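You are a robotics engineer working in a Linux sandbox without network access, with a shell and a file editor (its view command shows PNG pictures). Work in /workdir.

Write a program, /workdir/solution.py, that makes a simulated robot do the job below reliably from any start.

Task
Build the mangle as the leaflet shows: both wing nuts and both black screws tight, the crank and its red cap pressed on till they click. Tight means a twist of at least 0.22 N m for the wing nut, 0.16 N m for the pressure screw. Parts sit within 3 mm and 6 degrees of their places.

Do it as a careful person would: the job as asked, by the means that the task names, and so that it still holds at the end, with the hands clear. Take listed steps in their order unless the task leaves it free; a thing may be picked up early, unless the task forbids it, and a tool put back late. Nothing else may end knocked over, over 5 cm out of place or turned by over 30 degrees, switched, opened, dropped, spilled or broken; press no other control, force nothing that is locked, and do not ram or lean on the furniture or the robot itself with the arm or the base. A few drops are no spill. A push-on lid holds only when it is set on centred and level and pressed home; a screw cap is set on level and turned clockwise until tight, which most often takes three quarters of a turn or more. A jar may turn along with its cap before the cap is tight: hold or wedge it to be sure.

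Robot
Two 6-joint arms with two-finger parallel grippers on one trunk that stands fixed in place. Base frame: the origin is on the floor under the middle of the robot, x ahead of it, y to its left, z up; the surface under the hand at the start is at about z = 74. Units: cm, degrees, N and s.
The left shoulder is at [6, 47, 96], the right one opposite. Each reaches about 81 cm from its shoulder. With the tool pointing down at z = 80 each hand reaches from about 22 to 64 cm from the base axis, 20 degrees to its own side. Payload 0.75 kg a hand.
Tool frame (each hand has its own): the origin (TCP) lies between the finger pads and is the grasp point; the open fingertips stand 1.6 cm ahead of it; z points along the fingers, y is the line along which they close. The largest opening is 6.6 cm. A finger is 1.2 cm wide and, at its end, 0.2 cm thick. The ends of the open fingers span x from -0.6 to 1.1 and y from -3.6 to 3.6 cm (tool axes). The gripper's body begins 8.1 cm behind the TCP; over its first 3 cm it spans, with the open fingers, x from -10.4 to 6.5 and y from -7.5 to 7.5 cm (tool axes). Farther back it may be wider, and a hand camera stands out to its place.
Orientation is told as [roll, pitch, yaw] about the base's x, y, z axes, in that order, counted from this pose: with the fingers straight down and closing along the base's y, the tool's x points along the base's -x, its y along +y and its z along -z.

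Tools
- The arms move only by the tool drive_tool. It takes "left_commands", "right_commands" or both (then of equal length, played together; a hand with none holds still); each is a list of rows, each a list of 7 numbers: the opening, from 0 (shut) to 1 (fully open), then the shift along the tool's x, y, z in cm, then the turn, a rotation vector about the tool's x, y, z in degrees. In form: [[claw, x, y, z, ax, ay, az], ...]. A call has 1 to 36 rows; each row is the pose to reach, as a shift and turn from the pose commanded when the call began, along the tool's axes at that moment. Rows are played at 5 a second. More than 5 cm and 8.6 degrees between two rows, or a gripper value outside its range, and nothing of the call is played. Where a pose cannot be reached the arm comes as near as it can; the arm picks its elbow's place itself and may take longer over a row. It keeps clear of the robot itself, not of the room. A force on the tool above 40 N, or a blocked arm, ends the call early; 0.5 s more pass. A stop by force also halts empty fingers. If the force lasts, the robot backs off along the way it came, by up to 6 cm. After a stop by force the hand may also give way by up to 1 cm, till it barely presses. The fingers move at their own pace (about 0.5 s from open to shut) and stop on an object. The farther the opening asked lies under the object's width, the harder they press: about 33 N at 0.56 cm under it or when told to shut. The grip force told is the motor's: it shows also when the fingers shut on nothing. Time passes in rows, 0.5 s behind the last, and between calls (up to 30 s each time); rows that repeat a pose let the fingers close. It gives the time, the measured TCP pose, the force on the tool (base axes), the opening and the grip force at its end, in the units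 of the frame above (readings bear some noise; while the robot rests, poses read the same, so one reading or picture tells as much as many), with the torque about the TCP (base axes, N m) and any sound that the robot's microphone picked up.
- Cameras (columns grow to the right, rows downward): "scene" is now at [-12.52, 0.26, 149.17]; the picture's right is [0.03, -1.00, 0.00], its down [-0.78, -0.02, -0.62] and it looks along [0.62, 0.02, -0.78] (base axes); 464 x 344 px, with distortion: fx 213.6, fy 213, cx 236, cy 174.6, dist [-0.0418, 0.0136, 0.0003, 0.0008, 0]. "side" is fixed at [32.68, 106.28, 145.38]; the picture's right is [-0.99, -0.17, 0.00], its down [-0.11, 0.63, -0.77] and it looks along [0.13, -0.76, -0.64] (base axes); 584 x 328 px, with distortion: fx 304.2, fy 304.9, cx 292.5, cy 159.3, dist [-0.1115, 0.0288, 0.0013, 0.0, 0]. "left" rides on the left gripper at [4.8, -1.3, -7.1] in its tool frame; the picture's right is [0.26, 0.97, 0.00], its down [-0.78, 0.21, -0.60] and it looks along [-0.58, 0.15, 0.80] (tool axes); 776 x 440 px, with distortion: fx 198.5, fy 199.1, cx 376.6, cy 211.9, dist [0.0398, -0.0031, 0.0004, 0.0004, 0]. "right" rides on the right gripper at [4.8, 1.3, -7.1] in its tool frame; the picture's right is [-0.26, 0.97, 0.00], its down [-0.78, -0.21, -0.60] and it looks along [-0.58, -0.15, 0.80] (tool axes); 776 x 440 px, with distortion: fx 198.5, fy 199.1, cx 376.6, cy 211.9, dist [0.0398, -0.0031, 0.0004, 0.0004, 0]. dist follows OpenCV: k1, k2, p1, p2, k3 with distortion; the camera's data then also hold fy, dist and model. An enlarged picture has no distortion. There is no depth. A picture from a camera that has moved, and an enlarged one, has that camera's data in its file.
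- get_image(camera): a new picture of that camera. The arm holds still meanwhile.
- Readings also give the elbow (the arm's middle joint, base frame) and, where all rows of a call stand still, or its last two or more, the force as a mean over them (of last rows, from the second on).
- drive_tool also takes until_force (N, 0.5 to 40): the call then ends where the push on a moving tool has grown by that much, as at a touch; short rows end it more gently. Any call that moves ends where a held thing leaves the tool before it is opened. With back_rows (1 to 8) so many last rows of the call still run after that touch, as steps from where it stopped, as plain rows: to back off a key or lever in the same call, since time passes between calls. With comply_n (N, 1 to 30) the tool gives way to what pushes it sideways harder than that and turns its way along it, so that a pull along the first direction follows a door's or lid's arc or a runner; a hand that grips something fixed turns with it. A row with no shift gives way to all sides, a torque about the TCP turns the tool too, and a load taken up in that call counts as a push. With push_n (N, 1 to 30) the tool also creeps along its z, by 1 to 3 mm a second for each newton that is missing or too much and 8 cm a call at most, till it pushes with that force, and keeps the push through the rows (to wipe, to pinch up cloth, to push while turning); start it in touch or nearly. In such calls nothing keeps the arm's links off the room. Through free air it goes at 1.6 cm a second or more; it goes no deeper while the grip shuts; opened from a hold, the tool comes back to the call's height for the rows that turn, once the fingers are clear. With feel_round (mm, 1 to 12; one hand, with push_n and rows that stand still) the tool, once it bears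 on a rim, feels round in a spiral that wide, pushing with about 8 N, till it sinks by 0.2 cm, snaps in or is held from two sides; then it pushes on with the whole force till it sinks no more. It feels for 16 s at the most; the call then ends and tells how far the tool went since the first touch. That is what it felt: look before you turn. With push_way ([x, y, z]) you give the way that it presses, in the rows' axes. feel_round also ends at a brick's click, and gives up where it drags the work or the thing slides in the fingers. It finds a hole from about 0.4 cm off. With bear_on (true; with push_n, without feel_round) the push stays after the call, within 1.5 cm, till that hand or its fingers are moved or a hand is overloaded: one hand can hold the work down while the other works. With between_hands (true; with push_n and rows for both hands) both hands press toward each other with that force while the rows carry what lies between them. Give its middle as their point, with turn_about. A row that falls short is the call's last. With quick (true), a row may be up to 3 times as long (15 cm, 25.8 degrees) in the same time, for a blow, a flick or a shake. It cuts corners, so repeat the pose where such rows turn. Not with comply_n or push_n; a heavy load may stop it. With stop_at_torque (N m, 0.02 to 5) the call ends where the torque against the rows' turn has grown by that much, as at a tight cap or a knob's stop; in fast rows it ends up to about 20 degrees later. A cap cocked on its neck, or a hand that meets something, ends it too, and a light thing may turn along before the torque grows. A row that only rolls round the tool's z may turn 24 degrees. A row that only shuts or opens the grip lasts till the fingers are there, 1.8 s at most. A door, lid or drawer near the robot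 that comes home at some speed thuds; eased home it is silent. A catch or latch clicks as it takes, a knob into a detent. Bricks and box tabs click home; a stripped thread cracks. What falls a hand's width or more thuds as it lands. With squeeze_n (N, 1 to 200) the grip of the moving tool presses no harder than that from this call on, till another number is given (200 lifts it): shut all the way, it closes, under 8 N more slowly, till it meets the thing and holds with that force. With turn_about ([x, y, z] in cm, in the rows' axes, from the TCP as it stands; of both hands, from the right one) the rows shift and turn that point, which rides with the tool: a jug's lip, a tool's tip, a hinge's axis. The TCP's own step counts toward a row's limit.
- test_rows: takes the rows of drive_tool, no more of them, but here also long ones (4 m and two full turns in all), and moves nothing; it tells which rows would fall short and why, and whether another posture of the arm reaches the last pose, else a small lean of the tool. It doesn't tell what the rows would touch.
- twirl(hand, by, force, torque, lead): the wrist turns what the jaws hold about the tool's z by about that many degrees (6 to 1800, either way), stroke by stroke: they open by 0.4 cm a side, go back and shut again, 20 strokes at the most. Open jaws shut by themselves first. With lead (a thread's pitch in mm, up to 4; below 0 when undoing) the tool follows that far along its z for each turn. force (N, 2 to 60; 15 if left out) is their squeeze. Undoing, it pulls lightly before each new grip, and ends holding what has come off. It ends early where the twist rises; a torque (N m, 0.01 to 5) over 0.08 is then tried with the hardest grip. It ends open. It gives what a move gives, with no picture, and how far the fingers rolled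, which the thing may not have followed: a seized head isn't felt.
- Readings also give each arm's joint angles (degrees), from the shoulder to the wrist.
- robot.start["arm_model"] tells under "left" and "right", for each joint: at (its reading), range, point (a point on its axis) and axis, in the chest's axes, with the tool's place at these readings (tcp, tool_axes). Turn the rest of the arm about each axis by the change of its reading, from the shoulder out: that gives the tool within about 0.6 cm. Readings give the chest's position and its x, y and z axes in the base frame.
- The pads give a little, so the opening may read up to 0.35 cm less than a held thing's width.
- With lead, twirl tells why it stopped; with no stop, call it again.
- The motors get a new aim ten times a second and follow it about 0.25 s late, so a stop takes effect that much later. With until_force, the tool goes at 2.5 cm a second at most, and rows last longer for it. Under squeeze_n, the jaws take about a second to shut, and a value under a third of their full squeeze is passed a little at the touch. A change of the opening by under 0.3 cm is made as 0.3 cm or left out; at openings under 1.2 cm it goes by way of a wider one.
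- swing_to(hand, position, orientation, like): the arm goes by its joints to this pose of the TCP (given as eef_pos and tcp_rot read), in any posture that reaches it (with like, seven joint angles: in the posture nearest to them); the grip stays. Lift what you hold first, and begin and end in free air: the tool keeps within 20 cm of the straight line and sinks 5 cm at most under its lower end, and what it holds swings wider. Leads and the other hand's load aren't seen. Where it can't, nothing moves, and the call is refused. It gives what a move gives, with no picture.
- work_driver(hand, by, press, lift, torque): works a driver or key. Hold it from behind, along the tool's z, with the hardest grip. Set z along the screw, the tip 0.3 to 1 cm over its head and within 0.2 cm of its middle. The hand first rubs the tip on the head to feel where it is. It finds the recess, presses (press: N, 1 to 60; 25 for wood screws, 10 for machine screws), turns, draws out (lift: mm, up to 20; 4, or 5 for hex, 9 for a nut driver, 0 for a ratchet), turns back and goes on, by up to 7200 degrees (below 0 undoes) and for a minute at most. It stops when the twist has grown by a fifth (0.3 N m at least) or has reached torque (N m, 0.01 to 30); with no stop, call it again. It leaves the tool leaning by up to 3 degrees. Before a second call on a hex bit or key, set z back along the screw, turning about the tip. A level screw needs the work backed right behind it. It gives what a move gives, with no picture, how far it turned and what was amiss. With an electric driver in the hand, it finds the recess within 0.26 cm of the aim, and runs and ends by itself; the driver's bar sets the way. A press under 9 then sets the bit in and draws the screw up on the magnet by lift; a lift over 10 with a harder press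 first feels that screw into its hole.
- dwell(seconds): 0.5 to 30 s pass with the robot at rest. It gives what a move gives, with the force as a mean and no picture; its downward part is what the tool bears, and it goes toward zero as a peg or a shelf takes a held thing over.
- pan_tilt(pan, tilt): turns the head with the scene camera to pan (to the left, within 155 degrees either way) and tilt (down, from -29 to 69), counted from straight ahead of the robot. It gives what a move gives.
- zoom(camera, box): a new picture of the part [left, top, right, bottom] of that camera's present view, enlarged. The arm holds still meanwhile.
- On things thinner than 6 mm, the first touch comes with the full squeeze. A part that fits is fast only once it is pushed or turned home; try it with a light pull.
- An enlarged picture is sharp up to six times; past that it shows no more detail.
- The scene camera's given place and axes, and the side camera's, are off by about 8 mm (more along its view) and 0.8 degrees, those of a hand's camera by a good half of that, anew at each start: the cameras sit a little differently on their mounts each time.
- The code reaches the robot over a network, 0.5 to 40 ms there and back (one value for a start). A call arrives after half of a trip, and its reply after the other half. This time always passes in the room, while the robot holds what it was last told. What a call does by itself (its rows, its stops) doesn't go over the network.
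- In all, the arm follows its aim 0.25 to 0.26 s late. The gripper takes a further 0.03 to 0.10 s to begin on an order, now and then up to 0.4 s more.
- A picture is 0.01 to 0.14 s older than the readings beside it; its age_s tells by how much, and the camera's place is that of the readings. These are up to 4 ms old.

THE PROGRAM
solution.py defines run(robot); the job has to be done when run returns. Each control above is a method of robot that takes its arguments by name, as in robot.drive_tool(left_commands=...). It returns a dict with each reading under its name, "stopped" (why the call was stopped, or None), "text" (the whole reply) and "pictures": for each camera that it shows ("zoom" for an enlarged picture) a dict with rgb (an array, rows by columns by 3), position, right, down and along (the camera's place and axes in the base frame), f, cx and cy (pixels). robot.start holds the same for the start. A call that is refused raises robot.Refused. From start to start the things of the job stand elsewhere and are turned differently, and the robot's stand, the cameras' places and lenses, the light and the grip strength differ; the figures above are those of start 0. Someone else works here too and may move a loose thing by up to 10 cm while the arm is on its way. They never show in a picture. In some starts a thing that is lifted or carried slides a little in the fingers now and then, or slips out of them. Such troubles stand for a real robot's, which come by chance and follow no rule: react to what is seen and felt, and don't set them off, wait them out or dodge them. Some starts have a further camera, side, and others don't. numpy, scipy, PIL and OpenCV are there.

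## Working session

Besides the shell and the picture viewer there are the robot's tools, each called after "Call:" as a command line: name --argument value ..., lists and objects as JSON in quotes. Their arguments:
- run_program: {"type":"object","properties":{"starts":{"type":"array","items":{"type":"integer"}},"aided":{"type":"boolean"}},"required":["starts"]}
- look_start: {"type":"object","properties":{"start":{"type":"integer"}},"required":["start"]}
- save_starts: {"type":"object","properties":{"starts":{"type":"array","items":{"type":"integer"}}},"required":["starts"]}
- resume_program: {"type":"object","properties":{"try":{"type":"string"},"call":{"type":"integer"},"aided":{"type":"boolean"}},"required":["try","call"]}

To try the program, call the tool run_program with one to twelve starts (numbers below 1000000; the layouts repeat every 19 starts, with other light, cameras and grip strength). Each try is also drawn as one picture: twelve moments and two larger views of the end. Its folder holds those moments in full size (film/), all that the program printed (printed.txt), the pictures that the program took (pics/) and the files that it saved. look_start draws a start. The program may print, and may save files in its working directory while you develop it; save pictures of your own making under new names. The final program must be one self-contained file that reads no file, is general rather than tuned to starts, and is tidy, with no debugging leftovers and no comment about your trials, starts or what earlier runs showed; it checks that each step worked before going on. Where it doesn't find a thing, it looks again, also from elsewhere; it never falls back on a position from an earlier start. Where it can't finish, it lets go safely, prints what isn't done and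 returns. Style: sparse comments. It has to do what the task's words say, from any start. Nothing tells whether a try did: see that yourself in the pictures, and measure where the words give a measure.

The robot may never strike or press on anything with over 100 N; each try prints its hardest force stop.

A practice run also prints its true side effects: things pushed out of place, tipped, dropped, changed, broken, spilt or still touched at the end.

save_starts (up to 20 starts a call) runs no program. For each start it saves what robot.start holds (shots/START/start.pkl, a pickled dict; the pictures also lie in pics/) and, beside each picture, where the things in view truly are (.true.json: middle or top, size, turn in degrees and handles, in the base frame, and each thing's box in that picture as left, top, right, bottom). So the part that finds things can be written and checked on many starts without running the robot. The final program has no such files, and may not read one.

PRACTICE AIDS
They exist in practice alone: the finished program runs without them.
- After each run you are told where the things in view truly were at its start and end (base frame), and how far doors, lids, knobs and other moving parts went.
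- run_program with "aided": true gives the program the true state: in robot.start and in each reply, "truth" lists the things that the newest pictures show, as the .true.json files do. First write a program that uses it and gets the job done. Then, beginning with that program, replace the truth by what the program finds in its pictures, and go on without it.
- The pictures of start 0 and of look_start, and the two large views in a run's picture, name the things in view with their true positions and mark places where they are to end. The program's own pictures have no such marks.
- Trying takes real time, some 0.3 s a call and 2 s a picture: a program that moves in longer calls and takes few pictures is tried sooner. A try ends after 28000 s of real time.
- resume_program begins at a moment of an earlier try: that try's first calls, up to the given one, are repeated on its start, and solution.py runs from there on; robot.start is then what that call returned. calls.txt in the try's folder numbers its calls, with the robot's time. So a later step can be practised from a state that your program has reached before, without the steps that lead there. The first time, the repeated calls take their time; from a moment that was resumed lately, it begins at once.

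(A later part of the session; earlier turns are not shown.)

```bash
cd /workdir/dev; cat arm.py shapes.py
```

```text
from world import *

# ---------------------------------------------------------------- an arm

OPEN = 6.6


def upright(x, y, z, yaw=0.0, lean=0.0):
    """A tool pose with the fingers down, leaning back over the camera's side."""
    return pose((x, y, z), rot((0, 0, yaw)) @ rot((0, -lean, 0)) @ DOWN)


def raised(T, height):
    return shift(0, 0, height) @ T


class Arm:
    """Moves one arm to true poses: it allows for the errors of its joints and for their sag and friction."""
    sigmas = np.array([0.4, 0.4, 0.5, 1.5, 2.0, 1.7, 0.8, 0.8, 0.8, 0.3, 0.3, 0.3])

    def __init__(self, robot, side, world):
        self.robot, self.side, self.world = robot, side, world
        self.chain = Chain(robot.start, side)
        self.errors, self.doubt = np.zeros(12), np.diag(self.sigmas ** 2)
        self.fix = np.eye(4)
        self.bias, self.drift, self.stiction = np.zeros(6), np.zeros(6), np.ones(6)
        self.read(robot.start)
        self.command, self.adrift = self.chain.forward(self.q), True
        self.claw = 1.0
        self.lens = View(robot.start['pictures'][side])
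        self.told_mount = inv(read_pose(robot.start, side)) @ self.lens.told
        self.mount, self.tint = self.told_mount, None

    def read(self, reply):
        self.reply = reply
        self.q = np.array(reply[self.side + '_joint angles'])[[0, 1, 3, 4, 5, 6]]
        exact = self.chain.inverse(read_pose(reply, self.side), self.q)
        if exact is not None and np.abs(exact - self.q).max() < 8:
            self.q = exact
        self.opening = reply[self.side + '_opening']
        self.force = np.array(reply[self.side + '_ft_force'])
        self.moment = np.array(reply[self.side + '_moment'])
        return reply

    # kinematics

    def footing(self):
        return pose(self.chain.base) @ twist(self.errors[6:]) @ pose(-self.chain.base)

    def forward(self, q):
        return self.footing() @ self.chain.forward(q + self.errors[:6])

    def rates(self, q):
        q = q + self.errors[:6]
        T = self.chain.forward(q)
        return np.c_[carry(pose(R=T[:3, :3].T)) @ self.chain.jacobian(q), carry(inv(T) @ pose(self.chain.base))]

    @property
    def T(self):
        return self.fix @ self.forward(self.q)

    def solve(self, T, near=None, slack=0.6, fixed=False):
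        T = inv(self.fix @ self.footing() if fixed else self.footing()) @ T
        q = self.chain.inverse(T, None if near is None else near + self.errors[:6], slack)
        return None if q is None else q - self.errors[:6]

    def spare(self, T):
        """How much farther the wrist could reach."""
        return self.chain.upper + self.chain.fore - np.linalg.norm(apply(T, (0, 0, -self.chain.hand)) - self.chain.base)

    # clearance

    def load(self):
        return [(t.kind, inv(self.T) @ t.T) for t in self.world.things if t.carried_by(self)]

    def room(self, T, cloud, opening, load=()):
        """The clearance of the gripper's body, of the fingers and of the load at a tool pose."""
        near = cloud[((cloud - apply(T, (0, 0, -4))) ** 2).sum(1) < 24 ** 2]
        local = apply(inv(T), np.vstack([near, T[:3, 3] + 40]))
        corners = apply(T, np.vstack([BODY.vertices, (0, 0, TIP)]))
        body = min(BODY.distance(local).min(), corners[:-1, 2].min() - TABLE, (corners - DECK[2])[:, ::2].max(1).min())
        beside = np.c_[local[:, 0], np.abs(local[:, 1]) - opening / 2, local[:, 2]]
        beside = beside[(np.abs(beside - (0, 1, -3.5)) < (7, 6, 9.5)).all(1)]
        tips = FINGERS[0].distance(beside).min() if len(beside) else 4.0
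        ends = np.vstack([FINGERS[0].solids[0] + (0, opening / 2, 0), FINGERS[1].solids[0] - (0, opening / 2, 0)])
        tips = min(tips, apply(T, ends)[:, 2].min() - TABLE + 0.4)
        held = 9.0
        for kind, seat in load:
            p = apply(inv(seat), local)
            held = min(held, np.maximum(kind.low - p, p - kind.high).max(1).min(),
                       apply(T @ seat, kind.cloud)[:, 2].min() - TABLE)
        return np.array([body, tips, held])

    def between(self, a, b, step=4.0, swing=7.0):
        n = max(1, math.ceil(np.abs(b - a).max() / swing))
        while True:
            qs = [a + (b - a) * i / n for i in range(n + 1)]
            poses = [self.chain.forward(q) for q in qs]
            worst = max(max(d / step, w / swing) for d, w in map(gap, poses, poses[1:]))
            if worst <= 1:
                return qs[1:]
            n = math.ceil(n * worst)

    def hoisted(self, q, height, draw=0.0):
        """Joint angles with the wrist raised to a height and drawn in as far as that needs."""
        T = self.chain.forward(q)
        w = apply(T, (0, 0, -self.chain.hand)) - self.chain.base
        z = max(w[2], height - self.chain.base[2])
        r = math.hypot(*w[:2])
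        scale = max(min(r - draw, math.sqrt(max(59.5 ** 2 - z * z, 400))), min(r, 20)) / r
        return self.chain.inverse(pose(w * (scale, scale, 0) + (0, 0, z) - w) @ T, q)

    def route(self, goal, opening):
        cloud, load = self.world.cloud(arm=self), self.load()

        def room(q):
            return self.room(self.forward(q), cloud, opening, load)

        ends = [(self.forward(q)[:3, 3], room(q)) for q in (self.q, goal)]

        def free(q):
            p = self.forward(q)[:3, 3]
            need = np.min([np.minimum(r - 0.2 + 0.15 * np.linalg.norm(p - at), 2.0) for at, r in ends], axis=0)
            return (room(q) >= need).all()

        def check(stops):
            if any(q is None for q in stops):
                return None
            path = [q for a, b in zip([self.q] + stops, stops + [goal]) if np.abs(a - b).max() > 0.05
                    for q in self.between(a, b)] or [goal]
            halves = [(a + b) / 2 for a, b in zip([self.q] + path, path)]
            return path if all(free(q) for q in path[:-1] + halves) else None

        tries = [[]] + [[self.hoisted(self.q, z, draw), self.hoisted(goal, z, draw)]
                        for draw in (0, 6) for z in range(102, 140, 4)]
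        rng = np.random.default_rng(0)
        for _ in range(60):
            tries.append([self.hoisted(q + rng.normal(0, [6, 0, 0, 0, 8, 10]), rng.uniform(104, 135), rng.uniform(0, 18))
                          for q in (self.q, goal)])
        for stops in tries:
            path = check(stops)
            if path:
                return path
        raise Trouble(f'no free way for the {self.side} arm')

    # motion

    def band(self, q):
        """The middle and the half width of the range in which a joint may rest off its command."""
        points, axes, T = self.chain.frames(q)
        weight = 2.5 * (points[2] - points[1]) + 1.5 * (points[3] - points[2]) + 10 * T[:3, 2]
        g = np.cross(weight, -EZ) @ axes[1] / 30
        hand = np.cross(T[:3, 2], -EZ) @ axes.T
        middle = np.array([0, 0.08 + 0.3 * g, 0.7, 0.4 * hand[3], 0.4 * hand[4], -0.05])
        half = np.array([0.22, 0.33 + 0.125 * abs(g), 0.63, 0.2, 0.25, 0.42])
        return middle + self.bias + self.drift, half * self.stiction

    def send(self, poses, claws=None, **options):
        """Plays commanded poses; after a stop, the command is taken to be where the arm has got to."""
        claws = [self.claw] * len(poses) if claws is None else claws
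        rows, last = [], self.command
        for T, claw in zip(poses, claws):
            d, w = gap(last, T)
            rolls = d < 1e-3 and angle(last[:3, 2], T[:3, 2]) < 0.01
            n = max(1, math.ceil(max(d / 4.9, w / (23.5 if rolls else 8.5))))
            rows += [(claw, blend(last, T, (i + 1) / n)) for i in range(n)]
            last = T
        for i in range(0, len(rows), 36):
            part, back = rows[i:i + 36], inv(self.command)
            steps = [[float(v) for v in (claw, *untwist(back @ T))] for claw, T in part]
            reply = self.read(self.robot.drive_tool(**{self.side + '_commands': steps}, **options))
            self.claw = part[-1][0]
            if reply['stopped']:
                line = [blend(a, b, s) for a, b in zip([self.command] + [T for _, T in part], [T for _, T in part])
                        for s in np.linspace(0, 1, 9)]
                here = self.chain.forward(self.q - self.band(self.q)[0])
                self.command, self.adrift = min(line, key=lambda T: np.dot(gap(T, here), (1, 0.1))), True
                if 'now the measured one' in reply['stopped']:
                    self.command = read_pose(reply, self.side)
                if 'left the tool' in reply['stopped']:
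                    raise Lost
                if 'passed its limit' in reply['stopped'] or 'blocked' in reply['stopped']:
                    raise Bump
                return reply
            self.command = part[-1][1]
            if 'out of reach' in reply['text']:
                self.command, self.adrift = self.chain.forward(self.q - self.band(self.q)[0]), True
                self.resync()
                raise Bump
        return reply

    def follow(self, path, learn=True, **options):
        """Takes the joints along a path, each led by as much as it lags."""
        aim = self.chain.inverse(self.command, self.q)
        lag = self.q - aim if aim is not None else self.band(self.q)[0]
        length = gap(self.chain.forward(self.q), self.chain.forward(path[-1]))[0] + 0.1 * np.abs(path[-1] - self.q).max()
        self.drift *= math.exp(-length / 4)
        poses, way, last = [], np.zeros(6), self.q
        for q in path:
            middle, half = self.band(q)
            moves = np.abs(q - last) > 0.04
            way = np.where(moves, np.sign(q - last), way)
            lag = np.where(way != 0, middle - way * half, np.clip(lag, middle - 1.3 * half, middle + 1.3 * half))
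            last = np.where(moves, q, last)
            poses.append(self.chain.forward(q - lag))
        reply = self.send(poses, **options)
        if learn and not reply['stopped']:
            miss = np.clip(np.where(way != 0, self.q - path[-1], 0), -0.8, 0.8)
            self.drift += 0.8 * miss
            if length > 3:
                self.bias += 0.1 * miss
                self.stiction = np.clip(self.stiction - 0.06 * way * miss / half * self.stiction, 0.4, 2.0)
        return reply

    def resync(self):
        """Tells the robot the command afresh."""
        q = self.chain.inverse(self.command, self.q)
        if q is not None:
            self.swing(q)

    def swing(self, q):
        T = self.chain.forward(q)
        angles = Rotation.from_matrix(T[:3, :3] @ DOWN).as_euler('xyz', degrees=True)
        try:
            self.read(self.robot.swing_to(hand=self.side, position=T[:3, 3].tolist(), orientation=angles.tolist(),
                                          like=np.insert(q, 2, 0).tolist()))
            self.command, self.adrift = T, False
        except self.robot.Refused:
            pass

    def travel(self, T, opening=None, slack=0.6):
        """Goes to a pose by a free way."""
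        goal = self.solve(T, slack=slack)
        if goal is None:
            raise Trouble(f'out of the {self.side} arm\'s reach')
        path = self.route(goal, max(self.opening, opening or 0))
        self.fix = np.eye(4)
        if opening is not None:
            self.claw = opening / OPEN
        before = path[-2] if len(path) > 1 else self.q
        if self.follow(path[:-1] + [0.3 * before + 0.7 * goal, goal])['stopped']:
            raise Bump
        if self.adrift:
            self.resync()

    def line(self, T, step=2.0, learn=True, **options):
        """Goes straight to a pose."""
        start = self.T
        d, w = gap(start, T)
        n = max(1, math.ceil(max(d / step, w / 6)))
        return self.trace([blend(start, T, (i + 1) / n) for i in range(n)], learn, **options)

    def trace(self, poses, learn=True, **options):
        path = [self.q]
        for T in poses:
            path.append(self.solve(T, path[-1], 0.15, True))
            if path[-1] is None:
                raise Trouble(f'out of the {self.side} arm\'s reach')
        return self.follow(path[1:], learn, **options)

    def relax(self):
        """Brings the command to where the arm is, so that it presses on nothing."""
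        self.send([self.chain.forward(self.q - self.band(self.q)[0])])

    def miss(self, T, points):
        """How far points of the tool are off a pose; height counts less, as the elbow moves in jerks."""
        return np.linalg.norm((apply(T, points) - apply(self.T, points)) * (1, 1, 0.45), axis=-1).max()

    def settle(self, T, tolerance=0.07, points=((0, 0, TIP),), tries=5):
        """Creeps to a pose until the given points of the tool are within a tolerance."""
        self.misses = []  #DBG
        for n in range(tries):
            self.misses.append(round(float(self.miss(T, points)), 2))  #DBG
            if self.miss(T, points) < tolerance * (1 + 0.25 * n) and gap(self.T, T)[1] < 1.0:
                return
            self.line(T)
        self.misses.append(round(float(self.miss(T, points)), 2))  #DBG

    def rub(self, a, b, turns=3):
        """Rubs round the commanded pose in a widening spiral with the half axes a and b."""
        middle = self.command
        s = np.arange(1, 8 * turns + 1) / 8
        steps = (0.4 + 0.6 * s / turns)[:, None] * (np.outer(np.cos(2 * np.pi * s), a) + np.outer(np.sin(2 * np.pi * s), b))
        return self.send([pose(step) @ middle for step in steps] + [pose(-0.4 * a) @ middle, middle])

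    def roll(self, degrees, **options):
        """Turns the last joint alone, clockwise as seen from behind the hand."""
        return self.send([self.command @ turn(0, 0, degrees * s) for s in (0.5, 1)], **options)

    def grip(self, opening, squeeze=None):
        self.claw = min(opening / OPEN, 1.0)
        return self.send([self.command], **({} if squeeze is None else {'squeeze_n': squeeze}))

    # the hand's camera

    def look(self, point=None, half=0.0):
        """A picture from the hand, enlarged round a point if that gains anything."""
        window = None
        if point is not None:
            p = apply(inv(self.T @ self.mount), point)
            ball = p + half * np.array([unit(np.cross(p, (math.cos(a), math.sin(a), 0))) for a in np.arange(8) * np.pi / 4])
            uv, size = self.lens.project(ball), np.array([self.lens.w, self.lens.h])
            zoom = min(5.0, *size / np.ptp(uv, axis=0))
            if zoom > 1.3 and p[2] > 1:
                low = np.clip((uv.min(0) + uv.max(0) - size / zoom) / 2, 0, size - size / zoom)
                window = [int(v) for v in (*low, *(low + size / zoom))]
        if window is None:
            picture = self.robot.get_image(camera=self.side)['pictures'][self.side]
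        else:
            picture = self.robot.zoom(camera=self.side, box=window)['pictures']['zoom']
        view = View(picture, self.tint)
        q = self.chain.inverse(view.told @ inv(self.told_mount), self.q)
        self.creep = None if q is None else q - self.q  #DBG
        if q is not None and 0.03 < np.abs(q - self.q).max() < 3:
            self.q = q
        return Sight(view, self, self.q, self.mount, fingers(inv(self.mount), self.opening))
from vis import *

# ---------------------------------------------------------------- the hand and the parts (cm)

TABLE = 74.0
TIP = 1.6
PAD_X = 0.3


def finger_shapes():
    wedge = np.array([(0.874, 0, TIP), (-0.146, 0, TIP), (1.746, 0.427, -3), (-1.744, 0.427, -3),
                      (0.874, 0.065, TIP), (-0.146, 0.065, TIP), (1.773, 2.129, -3), (-1.744, 2.129, -3)])
    root = np.array([(x, y, z) for x, z in ((1.75, -3), (-1.75, -3), (1.9, -4), (1.9, -9), (-1.9, -9), (-2.3, -5.3))
                     for y in (0.5, 2.13 if z == -3 else 2.6)])
    hump = np.array([(1.92 + 0.9 * math.cos(a), y, -5.15 + 0.9 * math.sin(a)) for a in np.arange(10) * np.pi / 5
                     for y in (0.6, 2.6)])
    return [[s * (1, k, 1) for s in (wedge, root, hump)] for k in (1, -1)]


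FINGERS = [Shape([], plain=s) for s in finger_shapes()]


BODY = Shape([], plain=[
    np.vstack([box(-1.9, 1.9, -7.7, 7.7, -10.1, -7.7), box(-2.5, 2.2, -7.7, 7.7, -10.1, -9.5), box(-3.4, 3, -2, 2, -10.1, -9.5)]),
    box(-3.5, 2.6, -2.6, 2.6, -14, -9.5), box(-3.5, 3.5, -3.5, 3.5, -23, -14),
    slab(-2.2, 2.2, [(-10.4, -9.6), (-11.45, -12.1), (-8.1, -13.8), (-3.3, -13.8), (-3.3, -10.2)])[:, [1, 0, 2]],
    slab(-2.1, 2.1, [(1.9, -8.4), (5.7, -7.3), (6.65, -8.5), (5.15, -9.7), (1.9, -9.4)])[:, [1, 0, 2]]])


def fingers(T, opening):
    return [(f, T @ shift(0, k * opening / 2, 0)) for f, k in zip(FINGERS, (1, -1))]


def find_mount(view, told, opening):
    """The tool's true pose in the hand camera's frame, from the outline of the fingertips."""
    solids = [s[0] + (0, k * opening / 2, 0) for s, k in zip(finger_shapes(), (1, -1))]
    tips = Shape(solids, step=0.12, only=lambda p: p[:, 2] > -2.6)
    prior = spread(0.4, 0.4, 0.5, 0.3, 0.3, 0.3)
    fits = [refine(view, tips, T, prior, reaches=(20, 10, 5, 3), anchor=told)
            for _, T in slide(view, tips, told, 0.11 * view.f[0], keep=3)]
    return max(fits, key=lambda f: f.score)


WALL_X, STUD_Y, POST_TOP, STUD_TOP = 10.5, 3.1, 16.6, 19.6
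FLOOR, SLOT_FOOT, BRACKET_TOP, BRACKET_PIN_Y, BAR = 1.6, 4.6, 7.2, 6.8, 1.15


def frame_shape(topped=False):
    half = [slab(9.8, 11.2, [(0.82, SLOT_FOOT), (4.6, SLOT_FOOT), (4.6, 12.6), (1.5, 12.6), (0.82, 11.83)]),
            box(9.8, 11.2, 1.5, 4.6, 12.6, POST_TOP - 0.1),
            slab(9.8, 11.2, [(4.6, SLOT_FOOT), (8.6, 6.63), (8.6, BRACKET_TOP), (4.6, BRACKET_TOP)]),
            lathe([(BRACKET_TOP, 0.3), (8.6, 0.3), (8.75, 0.16)], WALL_X, BRACKET_PIN_Y, 12)]
    wall = mirrored(half, 1) + [slab(9.8, 11.2, [(-6.35, FLOOR), (6.35, FLOOR), (4.6, SLOT_FOOT), (-4.6, SLOT_FOOT)]),
                                box(8.62, 8.92, -5.16, 5.16, FLOOR, 2.15)]
    solids = mirrored(wall, 0) + mirrored([box(-8.92, 8.92, 5.16, 5.46, FLOOR, 2.15)], 1)
    solids.append(np.vstack([box(-12.17, 12.17, -7.41, 7.41, 0.48, 1.48), box(-12.05, 12.05, -7.3, 7.3, 0.36, FLOOR)]))
    for k in (1, -1):
        solids.append(lathe([(POST_TOP - 0.1, 0.38), (19.48, 0.38), (19.63, 0.24)], k * WALL_X, k * STUD_Y, 12))
        solids.append(lathe([(POST_TOP - 0.1, 0.37), (17.5, 0.37), (17.65, 0.23)], k * WALL_X, -k * STUD_Y, 12))
    more, holes = ([s + (0, 0, POST_TOP) for s in part] if topped else [] for part in bar_parts())
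    return Shape(solids + more, holes, step=0.25, only=lambda p: p[:, 2] > 0.9,
                 colours=['green'] * (len(solids) - 4) + ['steel'] * 4 + ['green'] * len(more))


def cheeks():
    """A bearing: two notched flanges and the web between them."""
    r, zc = 0.66, 1.82
    arc = [(r * math.cos(a), zc - r * math.sin(a)) for a in np.radians([0, 30, 60, 90])]
    half = [slab(0.79, 1.18, [(0.98, 2.2), (1.9, 2.2), (1.9, 0), (r, 0), (r, 1.86)])]
    half += [slab(0.79, 1.18, [a, b, (b[0], 0), (a[0], 0)]) for a, b in zip(arc, arc[1:])]
    return mirrored(mirrored(half, 1), 0) + [box(-0.79, 0.79, -0.745, 0.745, 0.01, 1.08)]


def lying(profile, n=24):
    return lathe(profile, n=n)[:, [2, 0, 1]]


def roller_shape(colour, end):
    body = lying([(-8.5, 1.9), (-8.4, 2.0), (8.4, 2.0), (8.5, 1.9)])
    steel = [lying([(-12.4, 0.6), (end, 0.6)], 16)]
    if end > 13:
        steel += [lying([(a, r), (b, r)], 16) for a, b, r in ((-9.0, -8.5, 1.0), (8.5, 9.0, 1.0), (11.85, 12.45, 0.9))]
    return Shape([body] + steel, step=0.15, colours=[colour] + ['steel'] * len(steel))


def pan_shape():
    def rim(x, y, r, z):
        return np.array([(sx * (x - r) + r * math.cos(a), sy * (y - r) + r * math.sin(a), z)
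                         for k, (sx, sy) in enumerate(((1, 1), (-1, 1), (-1, -1), (1, -1)))
                         for a in (k + np.arange(4) / 3) * np.pi / 2])
    return Shape([np.vstack([rim(8.45, 4.95, 0.45, 0), rim(8.48, 4.98, 0.45, 1.98)])], [rim(8.23, 4.73, 0.25, 1.981)],
                 step=0.2, colours='white')


def bar_parts():
    rib = np.array([(k * x, y, z) for k in (1, -1) for y in (0.5, -0.5)
                    for x, z in ((7.8, BAR), (7.8, 1.6), (5.5, 2.22), (2.5, 2.5), (0.1, 2.58))])
    holes = [ring(k * WALL_X, j * STUD_Y, BAR + 0.001, 0.44, 12) for k in (1, -1) for j in (-1, 0, 1)]
    return mirrored([box(9.2, 11.8, -4.6, 4.6, 0, BAR)], 0) + [box(-9.2, 9.2, -1.3, 1.3, 0, BAR), rib], holes


def board_shape():
    return Shape([box(-11.8, 11.8, -1.8, 2.0, 0, 1.0), box(-8.5, 8.5, 2.0, 4.0, 0, 1.0)],
                 [ring(k * WALL_X, 0, 1.001, 0.37, 12) for k in (1, -1)], step=0.15, colours='wood')


def nut_shape():
    wing = np.array([(x, y, z) for y in (-0.17, 0.17)
                     for x, z in ((0.7, 0.23), (1.61, 0.79), (1.7, 1.95), (1.22, 1.95), (0.61, 1.17))])
    return Shape([lathe([(0, 0.81), (1.17, 0.81)])] + mirrored([wing], 0), [ring(0, 0, 1.171, 0.44)],
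                 step=0.08, colours='steel')


KNOB_Z, KNOB_TOP = 4.5, 5.65


def screw_shape():
    lobe = np.array([(k * (x - d), j * y, z) for z, d in ((KNOB_Z, 0), (KNOB_TOP - 0.12, 0), (KNOB_TOP, 0.12))
                     for x, y in ((1.58, 0.12), (1.45, 0.36), (1.12, 0.65)) for k in (1, -1) for j in (1, -1)])
    return Shape([apply(turn(0, 0, 60 * k), lobe) for k in range(3)] + [lathe([(0, 0.38), (KNOB_Z, 0.38)], n=12)],
                 step=0.1, colours=['black'] * 3 + ['steel'])


def crank_shape():
    grip = lathe([(0.9, 0.64), (2.9, 1.01), (6.0, 1.01), (6.35, 0.62)], 4.6, 0, 24)
    return Shape([lathe([(0, 1.16), (1.5, 1.16)], n=24), box(0, 5.2, -0.76, 0.76, 0, 0.9), grip],
                 [ring(0, 0, 1.501, 0.61)], step=0.1, colours=['green', 'green', 'wood'])


def resting_poses(shape, centre, period):
    """The ways in which a thing comes to rest on the table, other than upright."""
    planes, found = ConvexHull(shape.vertices).equations, []
    heights = -planes @ np.r_[centre, 1]
    for plane, height in sorted(zip(planes, heights), key=lambda p: p[1]):
        n = plane[:3]
        azimuth = wrap(math.degrees(math.atan2(n[1], n[0])) - 10, period) + 10 if period and abs(n[2]) < 0.999 else 0
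        R = rot((0, angle(n, -EZ), 0)) @ rot((0, 0, -azimuth))
        stable = (planes @ np.r_[centre + height * n, 1]).max() < 1e-6 and height < heights.min() + 1.2
        alike = np.ptp(np.sort(shape.vertices @ R[2]) - np.sort(shape.vertices[:, 2])) < 0.03
        if stable and not alike and all(angle(R[2], T[2, :3]) > 17 for T in [np.eye(4)] + found):
            found.append(pose((0, 0, TABLE - plane[3]), R))
    return found


class Kind:
    """A sort of thing: its shape, the colour to look for, the turn after which it repeats, its heights at rest."""

    def __init__(self, shape, colour, period, count=1, heights=(0.0,), tumbles=True):
        self.shape, self.colour, self.period, self.count = shape, colour, period, count
        self.low, self.high = shape.vertices.min(0), shape.vertices.max(0)
        self.size = np.linalg.norm((self.high - self.low)[:2]) / 2
        grid = np.stack(np.meshgrid(*[np.linspace(a + 0.05, b - 0.05, math.ceil((b - a) / 1.1) + 1)
                                      for a, b in zip(self.low, self.high)]), -1).reshape(-1, 3)
        points = np.vstack([shape.vertices, shape.points, grid[shape.contains(grid)]])
        self.cloud = points[np.unique(np.round(points / 0.6), axis=0, return_index=True)[1]]
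        self.rests = [shift(0, 0, TABLE + height) for height in heights]
        if tumbles:
            hulls = [ConvexHull(solid) for solid in shape.solids]
            centre = np.average([h.points[h.vertices].mean(0) for h in hulls], 0, [h.volume for h in hulls])
            self.rests += resting_poses(shape, centre, period)


SCREW_X, SCREW_REST = 3.05, 1.0
KINDS = {
    'frame': Kind(frame_shape(), 'green', 180, tumbles=False),
    'top bar': Kind(Shape(*bar_parts(), step=0.15, colours='green'), 'green', 180),
    'blue roller': Kind(roller_shape('blue', 12.4), 'blue', 180, 1, (2.8, 2.0), False),
    'drive roller': Kind(roller_shape('cream', 15.3), 'cream', 360, 1, (2.8, 2.0), False),
    'rack': Kind(Shape(mirrored([box(4.6, 6.4, -6.3, 6.3, 0, 1.8)], 0) + [box(-4.6, 4.6, -0.6, 0.6, 0, 0.7)],
                       colours='wood'), 'wood', 180, tumbles=False),
    'board': Kind(board_shape(), 'wood', 360, 2),
    'pan': Kind(pan_shape(), 'white', 180),
    'block': Kind(Shape([box(-5, 5, -2, 2, 0, 3)], step=0.15, colours='wood'), 'wood', 180, tumbles=False),
    'screw': Kind(screw_shape(), 'black', 60, 2, (SCREW_REST,)),
    'crank': Kind(crank_shape(), 'green', 360),
    'red bearing': Kind(Shape([s * (1, 1, -1) + (0, 0, 2.2) for s in cheeks()]
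                              + [lathe([(2.19, 0.6), (3.2, 0.6), (3.4, 0.4)])], step=0.1, colours='red'), 'red', 180, 2),
    'cap': Kind(Shape([lathe([(0, 1.05), (1.1, 1.05), (1.3, 0.98), (1.45, 0.8)], n=24)], step=0.08, colours='red',
                      creases=False), 'red', 0),
    'brass bearing': Kind(Shape(cheeks(), step=0.1, colours='brass'), 'brass', 180, 2),
    'button': Kind(Shape([lathe([(0.72, 1.1), (1.4, 1.1), (1.5, 1.0)], n=24), lathe([(0, 0.42), (0.2, 0.62), (0.72, 0.62)])],
                         [ring(0, 0, 1.501, 1.03)], step=0.08, colours='brass', creases=False), 'brass', 0, 2),
    'spring': Kind(Shape([lathe([(0, 0.85), (0.12, 0.97), (2.7, 0.97), (2.82, 0.85)], n=24)], step=0.08, colours='steel',
                         creases=False), 'steel', 0, 2),
    'wing nut': Kind(nut_shape(), 'steel', 180, 2),
}
TOPPED_FRAME = frame_shape(True)
```

```bash
cd /workdir/dev; cat world.py; cat harness.py drive.py lg show.py
```

```text
from shapes import *

# ---------------------------------------------------------------- what is where

DECK = np.array([(17.6, y, z) for y in range(-68, 69) for z in (78, 81, 83.8)]
                + [(6 + r * math.cos(a), k * 47 + r * math.sin(a), z) for k in (1, -1) for a in np.arange(-1.6, 1.7, 0.1)
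                   for r, z in ((14.5, 78), (13, 83.8), (11, 87), (8, 91), (7, 95))])
SLOP = np.diag([0.05, 0.05, 0.05, 0.1, 0.1, 0.1]) ** 2
LARGE = [['frame'], ['top bar'], ['blue roller'], ['pan'], ['drive roller']]
SMALL = [['board'], ['block'], ['crank'], ['red bearing'], ['cap'], ['brass bearing'], ['button'], ['spring', 'wing nut']]


class Trouble(Exception):
    pass


class Lost(Exception):
    """A thing has left the hand, or is not where it was."""


class Bump(Exception):
    """An arm has been stopped on its way."""


class Mark:
    """A place on the table where a thing has lain still."""

    def __init__(self, T):
        self.T = T


class Thing:
    """A thing lies at a mark, sits at a place in another thing, or is in a hand."""

    def __init__(self, name, T):
        self.name, self.kind = name, KINDS[name]
        self.shape, self.merged = self.kind.shape, []
        self.lay(T)

    def lay(self, T):
        self.mark, self.host, self.seat = Mark(T), None, None

    def attach(self, host, seat):
        self.mark, self.host, self.seat = None, host, seat

    @property
    def T(self):
        return self.mark.T if self.host is None else self.host.T @ self.seat

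    def within(self, other):
        return self is other or isinstance(self.host, Thing) and self.host.within(other)

    def carried_by(self, arm):
        return self.host is arm is not None or isinstance(self.host, Thing) and self.host.carried_by(arm)


class Head:
    """The scene camera, with the error of its mount."""
    sigmas = np.array([0.8, 0.8, 1.2, 0.8, 0.8, 0.8])

    def __init__(self):
        self.errors, self.doubt = np.zeros(6), np.diag(self.sigmas ** 2)

    def forward(self, told):
        return told @ twist(self.errors)

    def rates(self, told):
        return np.eye(6)


class Sight:
    """A picture, the rig that bore the camera, and the camera's pose on that rig."""

    def __init__(self, view, rig, q, lens, screens=()):
        self.view, self.rig, self.q, self.lens, self.screens = view, rig, q, lens, list(screens)

    @property
    def camera(self):
        return self.rig.forward(self.q) @ self.lens


def levelled(T, like):
    """A pose put at the height and the tilt of another."""
    return pose((*T[:2, 3], like[2, 3]), swivel(T[:3, :3] @ like[2, :3], EZ) @ T[:3, :3])


def grounded(T, eye, like):
    """A pose moved along the line of sight to the height of another, and levelled."""
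    return levelled(pose(eye + (T[:3, 3] - eye) * (like[2, 3] - eye[2]) / (T[2, 3] - eye[2]), T[:3, :3]), like)


def stitch(whole, tiles, scale=8.0, low=(16, -58), high=(94, 104)):
    """Joins pictures taken from one point into one that looks straight down."""
    eye = whole.told[:3, 3]
    w, h = round((high[1] - low[1]) * scale), round((high[0] - low[0]) * scale)
    v, u = np.mgrid[:h, :w].reshape(2, -1)
    points = np.c_[high[0] - v / scale, high[1] - u / scale, np.full(w * h, TABLE)]
    total, weights, base = np.zeros((h, w, 3), np.float32), np.full((h, w, 1), 1e-9, np.float32), None
    for view in [whole] + tiles:
        uv = view.project(apply(inv(view.told), points)).reshape(h, w, 2).astype(np.float32)
        image = cv2.remap(view.rgb, uv, None, cv2.INTER_CUBIC).astype(np.float32)
        edge = np.minimum(uv, np.float32((view.w - 1, view.h - 1)) - uv).min(2)
        weight = ramp(edge, 2, 30)[..., None] ** 2
        if base is None:
            base, weight = image, weight * 1e-3
        else:
            fair = (edge > 8) & (base.min(2) > 70) & (np.maximum(base, image).max(2) < 240)
            if fair.sum() > 500:
                image *= np.median(base[fair] / (image[fair] + 0.5), axis=0)
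        total += weight * image
        weights += weight
    return dict(rgb=np.clip(total / weights, 0, 255).astype(np.uint8), f=scale * (eye[2] - TABLE), position=eye,
                cx=(high[1] - eye[1]) * scale + 0.5, cy=(high[0] - eye[0]) * scale + 0.5, right=-EY, down=-EX, along=-EZ)


def table_tint(view, camera):
    """The table's colour in a picture, or None if little of the table is in it."""
    uv = np.mgrid[0:view.w:4, 0:view.h:4].reshape(2, -1).T
    d = view.rays(uv) @ camera[:3, :3].T
    p = camera[:3, 3] + d * ((TABLE - camera[2, 3]) / d[:, 2:])
    uv = uv[(d[:, 2] < 0) & (p[:, 0] > 27) & (p[:, 0] < 62) & (p[:, 1] > -30) & (p[:, 1] < 70)]
    chroma, light = view.chroma[uv[:, 1], uv[:, 0]], view.light[uv[:, 1], uv[:, 0]]
    return np.median(chroma[light > np.median(light)], axis=0) if len(uv) > 300 else None


class World:
    def __init__(self):
        self.things, self.sightings = [], []
        self.head = Head()
        self.top, self.hidden, self.backdrop = None, np.array([[0, 0, 99.0]]), np.zeros((0, 3))

    def all(self, name):
        return [t for t in self.things if t.name == name]

    @property
    def frame(self):
        return self.all('frame')[0]

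    def parts_of(self, thing):
        return [t for t in self.things if t.within(thing)]

    def screens(self, sight, skip=()):
        """All that may stand between a camera and a thing, in the camera's frame."""
        back = inv(sight.camera)
        return sight.screens + [(t.shape, back @ t.T) for t in self.things if t not in skip]

    def outline_table(self, sight):
        """The table's edges are the first long straight lines outward from its middle."""
        view = sight.view
        edges = np.minimum(tinted_norm(cv2.morphologyEx(view.smooth, cv2.MORPH_GRADIENT, np.ones((5, 5)))), 30)

        def lines(out, distances, along, slope):
            out, side = rot((0, 0, slope)) @ out, rot((0, 0, slope + 90)) @ out
            p = distances[:, None, None] * out + along[:, None] * side + TABLE * EZ
            uv = view.project(apply(inv(sight.camera), p.reshape(-1, 3))).reshape(len(distances), -1, 2)
            return np.percentile(cv2.remap(edges, uv.astype(np.float32), None, cv2.INTER_LINEAR, borderValue=30), 15, axis=1)

        sides = ((-EX, np.arange(-33, -17, 0.2), np.arange(-65, 30.0)), (EY, np.arange(62, 106, 0.2), np.arange(-68, -30.0)),
                 (-EY, np.arange(25, 60, 0.2), np.arange(30, 68.0)))
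        slope = max(np.arange(-4, 4.1, 0.25), key=lambda slope: lines(*sides[0], slope).sum())
        self.top = np.array([(1, 0, -84)] + [(*(rot((0, 0, slope)) @ out)[:2], -distances[found.argmax() if found.any() else -1] - 0.2)
                                            for out, distances, along in sides
                                            for found in [lines(out, distances, along, slope) > 9]])

    def cloud(self, skip=(), arm=None):
        """Points on all things, but for some and for what an arm carries."""
        return np.vstack([apply(t.T, t.kind.cloud) for t in self.things if t not in skip and not t.carried_by(arm)]
                         + [self.backdrop, DECK])

    def inland(self, points):
        """How far points lie inside the table's edge, and outside the stretch that the leaflet hides."""
        points = np.atleast_2d(points)[:, :2]
        inside, outside = ((points @ planes[:, :2].T + planes[:, 2]).max(1) for planes in (self.top, self.hidden))
        return np.minimum(-inside, outside)

    def outline_leaflet(self, sight):
        """What stands pale and unknown behind the frame is the leaflet."""
        plan = Plan(sight.view, sight.camera, (52, 22), np.array([40, 82]), TABLE, 2, self.screens(sight))
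        pale = (plan.like('table') < 0.5) & (plan.like('cream') + plan.like('white') > 0.7)
        points = np.argwhere(cv2.morphologyEx(pale.astype(np.uint8), cv2.MORPH_OPEN, np.ones((3, 3))))[:, ::-1]
        points = points / plan.scale + plan.corner
        local = apply(inv(self.frame.T), np.c_[points, np.zeros(len(points))])
        points = points[(local[:, 1] > 9) & (np.abs(points[:, 1] - self.frame.T[1, 3] * points[:, 0] / self.frame.T[0, 3]) < 32)]
        if len(points) > 100:
            hull = ConvexHull(points)
            self.hidden = hull.equations - (0, 0, 1.0)
            columns = np.round(points[:, 1] / 1.5)
            self.backdrop = np.array([(points[columns == c, 0].min() + 0.5, 1.5 * c, TABLE + z)
                                      for c in np.unique(columns) for z in np.arange(0, 32, 1.5)])

    def leeway(self, sight, X, shift_sigma, yaw_sigma):
        """What is known beforehand of a thing that lies on the table at X in the camera's frame."""
        A = carry(inv(sight.lens @ X))
        J = sight.rig.rates(sight.q)
        up = carry(pose(R=(sight.camera @ X)[:3, :3].T))
        loose = up @ np.diag([shift_sigma, shift_sigma, 0.06, 0.2, 0.2, yaw_sigma]) ** 2 @ up.T
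        return np.linalg.inv(A @ (J @ sight.rig.doubt @ J.T + SLOP) @ A.T + loose)

    def polish(self, sight, kind, T, others, spread_cm=0.6):
        """Fits the edges of a thing that lies near T."""
        X = inv(sight.camera) @ T
        prior = self.leeway(sight, X, spread_cm, 6 if kind.period else 0.5)
        reach = int(np.clip(spread_cm * sight.view.f[0] / apply(X, kind.shape.middle)[2], 4, 24))
        return refine(sight.view, kind.shape, X, prior, others, (reach, max(3, reach // 2), 3))

    def track(self, sight, thing, prior, radius):
        """Fits a thing that is thought to be within radius (cm) of where it is believed to be."""
        X, view, others = inv(sight.camera) @ thing.T, sight.view, self.screens(sight, [thing, *thing.merged])
        pixels = radius * view.f[0] / max(np.linalg.norm(apply(X, thing.shape.middle)), 5)
        starts = [X] + ([T for _, T in slide(view, thing.shape, X, pixels, others, 3)] if pixels > 7 else [])
        reach = int(np.clip(pixels / 2, 6, 20))
        fits = [refine(view, thing.shape, T, prior, others, (reach, reach // 2 + 1, 3), X) for T in starts]
        return max(fits, key=lambda f: f.score * min(f.count, 0.7 * fits[0].count + 1))

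    def find(self, sight, kind, middle, half, skip=(), yaws=None, rest=None):
        """The likeliest thing of a kind in a stretch of table: its score and its fit."""
        others, rest = self.screens(sight, skip), kind.rests[0] if rest is None else rest
        shape, half = kind.shape, np.broadcast_to(half, 2).astype(float)
        period = kind.period if abs(rest[2, 2]) > 0.99 else 360
        step = 0 if not period else 30 if kind.size < 2.5 else 15 if kind.size < 6 else 8
        angles = [0] if not period else np.arange(0, period, step) if yaws is None else yaws
        centre = apply(rest, shape.middle)
        plan = Plan(sight.view, sight.camera, middle, half + 1.5 * kind.size + 3, centre[2], 8 if kind.size < 6 else 3, others)
        mass = cv2.GaussianBlur(plan.like(kind.colour) * plan.known, (0, 0), min(0.4 * kind.size, 2) * plan.scale)
        cells, found = np.ceil(half / 7).astype(int), []
        for cell in np.ndindex(*cells):
            at, reach = middle[:2] + half * ((2 * np.array(cell) + 1) / cells - 1), (half / cells).max()
            a, b = (np.maximum((at + k * reach - plan.corner) * plan.scale, 0).astype(int) for k in (-1, 1))
            if mass[a[1]:b[1] + 1, a[0]:b[0] + 1].max() > 0.1:
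                poses = [flat(*at, 0, yaw) @ shift(-centre[0], -centre[1], 0) @ rest for yaw in angles]
                tries = sorted((plan.match(shape, T, reach) for T in poses), key=lambda m: -m[0])
                found += [m for m in tries[:3] if self.inland(m[1][:3, 3])[0] > 0]
        best = (0.0, None)
        for _, T in sorted(found, key=lambda m: -m[0])[:5]:
            poses = [pose(T[:3, 3], rot((0, 0, a * step)) @ T[:3, :3]) for a in ((-0.33, 0, 0.33) if step else (0,))]
            fill, T = max((plan.match(shape, P, 0.3 * kind.size + 0.5) for P in poses), key=lambda m: m[0])
            fit = self.polish(sight, kind, T, others, 0.3 + 0.03 * kind.size)
            fit.fill, fit.rest = fill, rest
            score = math.sqrt(max(fill, 0) * fit.score)
            if score > best[0]:
                best = (score, fit)
        return best

    def search(self, sight, thing, middle, half):
        """Looks for a thing however it lies, and takes the best match as its place; gives the score."""
        own = self.parts_of(thing) if thing.name != 'frame' else [thing]
        tries = [self.find(sight, thing.kind, middle, half, own, rest=rest) for rest in thing.kind.rests]
        score, fit = max(tries, key=lambda t: t[0] * (1.08 if t is tries[0] else 1))
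        if score > 0.3:
            T = grounded(sight.camera @ fit.T, sight.camera[:3, 3], fit.rest)
            thing.lay(T @ turn(0, 0, 180) if thing.name == 'frame' and T[0, 1] < 0 else T)
        return score

    def note(self, sight, thing, fit):
        """Records a sighting of a thing on the table, and betters the calibration with all sightings."""
        X = sight.lens @ fit.T
        A = carry(inv(X))
        ray = np.r_[inv(fit.T)[:3, 3], 0, 0, 0] * (0.002 + 0.015 / thing.kind.size)
        cover = np.linalg.inv(fit.info / 6 + np.eye(6) * 1e-3) + A @ SLOP @ A.T + np.outer(ray, ray)
        self.sightings.append((sight.rig, sight.q, X, A, np.linalg.inv(cover), thing.mark))

    def sighted(self, mark):
        return any(s[5] is mark for s in self.sightings)

    def calibrate(self, rounds=2):
        rigs, marks = ({id(s[k]): s[k] for s in self.sightings} for k in (0, 5))
        sizes = [len(r.sigmas) for r in rigs.values()] + [3] * len(marks)
        where = {key: np.arange(a, a + n) for key, a, n in zip([*rigs, *marks], np.cumsum([0] + sizes), sizes)}
        for _ in range(rounds):
            H, g = np.eye(sum(sizes)) * 1e-3, np.zeros(sum(sizes))
            for key, rig in rigs.items():
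                H[where[key], where[key]] += 1 / rig.sigmas ** 2
                g[where[key]] -= rig.errors / rig.sigmas ** 2
            for rig, q, X, A, W, mark in self.sightings:
                r = untwist(inv(mark.T) @ rig.forward(q) @ X)
                across = carry(pose(R=mark.T[:3, :3].T))[:, [0, 1, 5]]
                J, i = np.c_[A @ rig.rates(q), -across], np.r_[where[id(rig)], where[id(mark)]]
                JW = J.T @ W / math.sqrt(1 + r @ W @ r / 16)
                H[np.ix_(i, i)] += JW @ J
                g[i] -= JW @ r
            doubt = np.linalg.inv(H)
            x = doubt @ g
            for key, rig in rigs.items():
                rig.errors, rig.doubt = rig.errors + x[where[key]], doubt[np.ix_(where[key], where[key])]
            for key, mark in marks.items():
                dx, dy, yaw = x[where[key]]
                mark.T = pose(mark.T[:3, 3] + (dx, dy, 0), rot((0, 0, yaw)) @ mark.T[:3, :3])

    def take_stock(self, sight, groups=LARGE + SMALL, middle=np.array([48.0, 22.0]), half=(26, 72)):
        """Finds the things that are not yet known."""
        for group in groups:
            while True:
                names = [n for n in group if len(self.all(n)) < KINDS[n].count]
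                tries = [(*self.find(sight, KINDS[n], middle, half), n) for n in names if n != 'drive roller']
                for blue in self.all('blue roller') if names == ['drive roller'] else []:
                    yaws = yaw_of(blue.T) + np.array([0, 180])
                    tries = [(*self.find(sight, KINDS[names[0]], apply(blue.T, (0, k * 7.5, 0)), 2, yaws=yaws), names[0])
                             for k in (1, -1)]
                score, fit, name = max(tries, key=lambda t: t[0], default=(0, None, None))
                if score < 0.3:
                    break
                self.add(sight, name, fit)

    def add(self, sight, name, fit):
        T = grounded(sight.camera @ fit.T, sight.camera[:3, 3], fit.rest)
        if name == 'frame' and T[0, 1] < 0:
            T, fit.T, fit.info = T @ turn(0, 0, 180), fit.T @ turn(0, 0, 180), carry(turn(0, 0, 180)) @ fit.info @ carry(turn(0, 0, 180))
        thing = Thing(name, T)
        self.things.append(thing)
        self.note(sight, thing, fit)
        if name == 'block':
            for k in (1, -1):
                self.things.append(Thing('screw', T))
                self.things[-1].attach(thing, shift(k * SCREW_X, 0, SCREW_REST))
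        if name == 'drive roller' and self.all('blue roller'):
            self.things.append(Thing('rack', levelled(pose((T + self.all('blue roller')[0].T)[:3, 3] / 2, T[:3, :3]), shift(0, 0, TABLE))))
        return thing
# development harness: counts calls, saves states for resume_program, saves debug pictures
import pickle,sys,json,os,traceback
from pfit import draw
from geo import *
np.set_printoptions(precision=2,suppress=True,linewidth=200)
class Proxy:
    def __init__(s,r,n=0): s._r=r; s.n=n; s.start=r.start; s.Refused=r.Refused; s.t=r.start['time']
    def __getattr__(s,k):
        if k.startswith('_'): raise AttributeError(k)
        f=getattr(s._r,k)
        def call(**kw):
            s.n+=1; r=f(**kw); s.t=r.get('time',s.t)
            if r.get('stopped') or 'sound' in r: LOG.write(f"  [{s.n}] {k} stopped={r.get('stopped')} sound={r.get('sound')}\n"); LOG.flush()
            with open('texts.txt','a') as o: o.write(f"#{s.n} {k} { {a:b for a,b in kw.items() if 'commands' not in a} } keys={[a for a in r if not a.startswith(('left_','right_'))]}\n{r.get('text')}\n")
            return r
        return call
    def __getstate__(s): return {'n':s.n}
    def __setstate__(s,d): s.__dict__.update(d)
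LOG=None; K=[0]
def log(self,text,sight=None,things=(),fit=None):
    tag=''
    if sight is not None:
        K[0]+=1; tag=f' <{K[0]}>'; back=inv(sight.camera); items=[]
        for t in things:
            X=fit.T if fit is not None and t is things[0] else back@t.T
            items.append((t.shape,X,self.world.screens(sight,[t])))
        cv2.imwrite(f'dbg/{K[0]}.jpg',draw(sight.view,items,False)[:,:,::-1],[1,92])
        cv2.imwrite(f'dbg/{K[0]}r.png',sight.view.rgb[:,:,::-1])
    LOG.write(f'[{self.robot.n} {self.robot.t:.0f}s] {text}{tag}\n'); LOG.flush()
class P(pickle.Pickler):
    def persistent_id(s,o):
        from shapes import KINDS
        for k,v in KINDS.items():
            if o is v: return ('kind',k)
            if o is v.shape: return ('shape',k)
class U(pickle.Unpickler):
    def persistent_load(s,p):
        from shapes import KINDS
        return KINDS[p[1]] if p[0]=='kind' else KINDS[p[1]].shape
def save(job,name):
    for a in (job.left,job.right):
        a.reply={k:v for k,v in a.reply.items() if k!='pictures'}
        for k in ('smooth','chroma','light','rgb'): a.lens.__dict__.pop(k,None)
    P(open(f'state_{name}.pkl','wb')).dump(job); log(job,f'=== saved {name} at call {job.robot.n}')
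def load(f): return U(open(f,'rb')).load()
def begin(robot,cls,state=None):
    global LOG
    LOG=open('log.txt','w'); os.makedirs('dbg',exist_ok=True); cls.log=log; cls.save=save
    if state:
        job=load(state)
        for t in job.world.things: t.__dict__.setdefault('merged',[])
        job.robot.__init__(robot,job.robot.n)
        for a in (job.left,job.right): a.read(robot.start)
        return job
    return cls(Proxy(robot))

def guard(f):
    def run(robot):
        t0=time.time()
        try: f(robot)
        except Exception:
            tb=traceback.format_exc(); LOG.write(tb); LOG.flush(); print(tb[-120:])
        print('real',round(time.time()-t0))
    return run
# usage: drive.py [RUN STATE] -> writes a development solution.py; prints the call to resume at
import sys,re,glob
STEPS='survey prepare put_pan walk_frame put_brass put_rollers put_red put_springs put_buttons put_bar put_nuts put_screws put_boards put_crank put_cap'.split()
state=None; steps=STEPS
a=sys.argv[1:]
until=[x[1:] for x in a if x[0]==':']; a=[x for x in a if x[0]!=':']
if a:
    d=glob.glob(f'/workdir/runs/{a[0]}*')[0]; state=f'{d}/state_{a[1]}.pkl'; steps=STEPS[STEPS.index(a[1])+1:]
    print(d.split('/')[-1],re.search(f'saved {a[1]} at call (\\d+)',open(d+'/log.txt').read())[1])
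if until: steps=steps[:steps.index(until[0])+1]
open('/workdir/solution.py','w').write(f'''import sys; sys.path.insert(0,'/workdir/dev')
from job import *
import harness
@harness.guard
def run(robot):
    J=harness.begin(robot,Job,{state!r})
    for step in {steps!r}:
        if hasattr(J,step): getattr(J,step)(); J.save(step)
''')
#!/bin/bash
# lg RUNPREFIX [from-pattern] : log without traceback noise
f=$(ls -d /workdir/runs/$1*|head -1)/log.txt
if [ -n "$2" ]; then sed -n "/$2/,\$p" $f; else cat $f; fi | grep -v "^    \|calibrate\|^$\|^During\|^Traceback" | sed 's/  File "\/workdir\/dev\//  /; s/\[ */[/g; s/  */ /g' | cut -c1-170
import sys,glob,cv2
from sheet import sheet
d=glob.glob(f'/workdir/runs/{sys.argv[1]}*')[0]; cols=int(sys.argv[2]); w=int(sys.argv[3])
def f(k): return f'{d}/dbg/{k}.png' if k.endswith('r') else f'{d}/dbg/{k}.jpg' if k[0].isdigit() else glob.glob(f'{d}/film/*{k[1:]}*')[0]
sheet([cv2.imread(f(k))[:,:,::-1] for k in sys.argv[4:]],cols,w,tags=sys.argv[4:])
```

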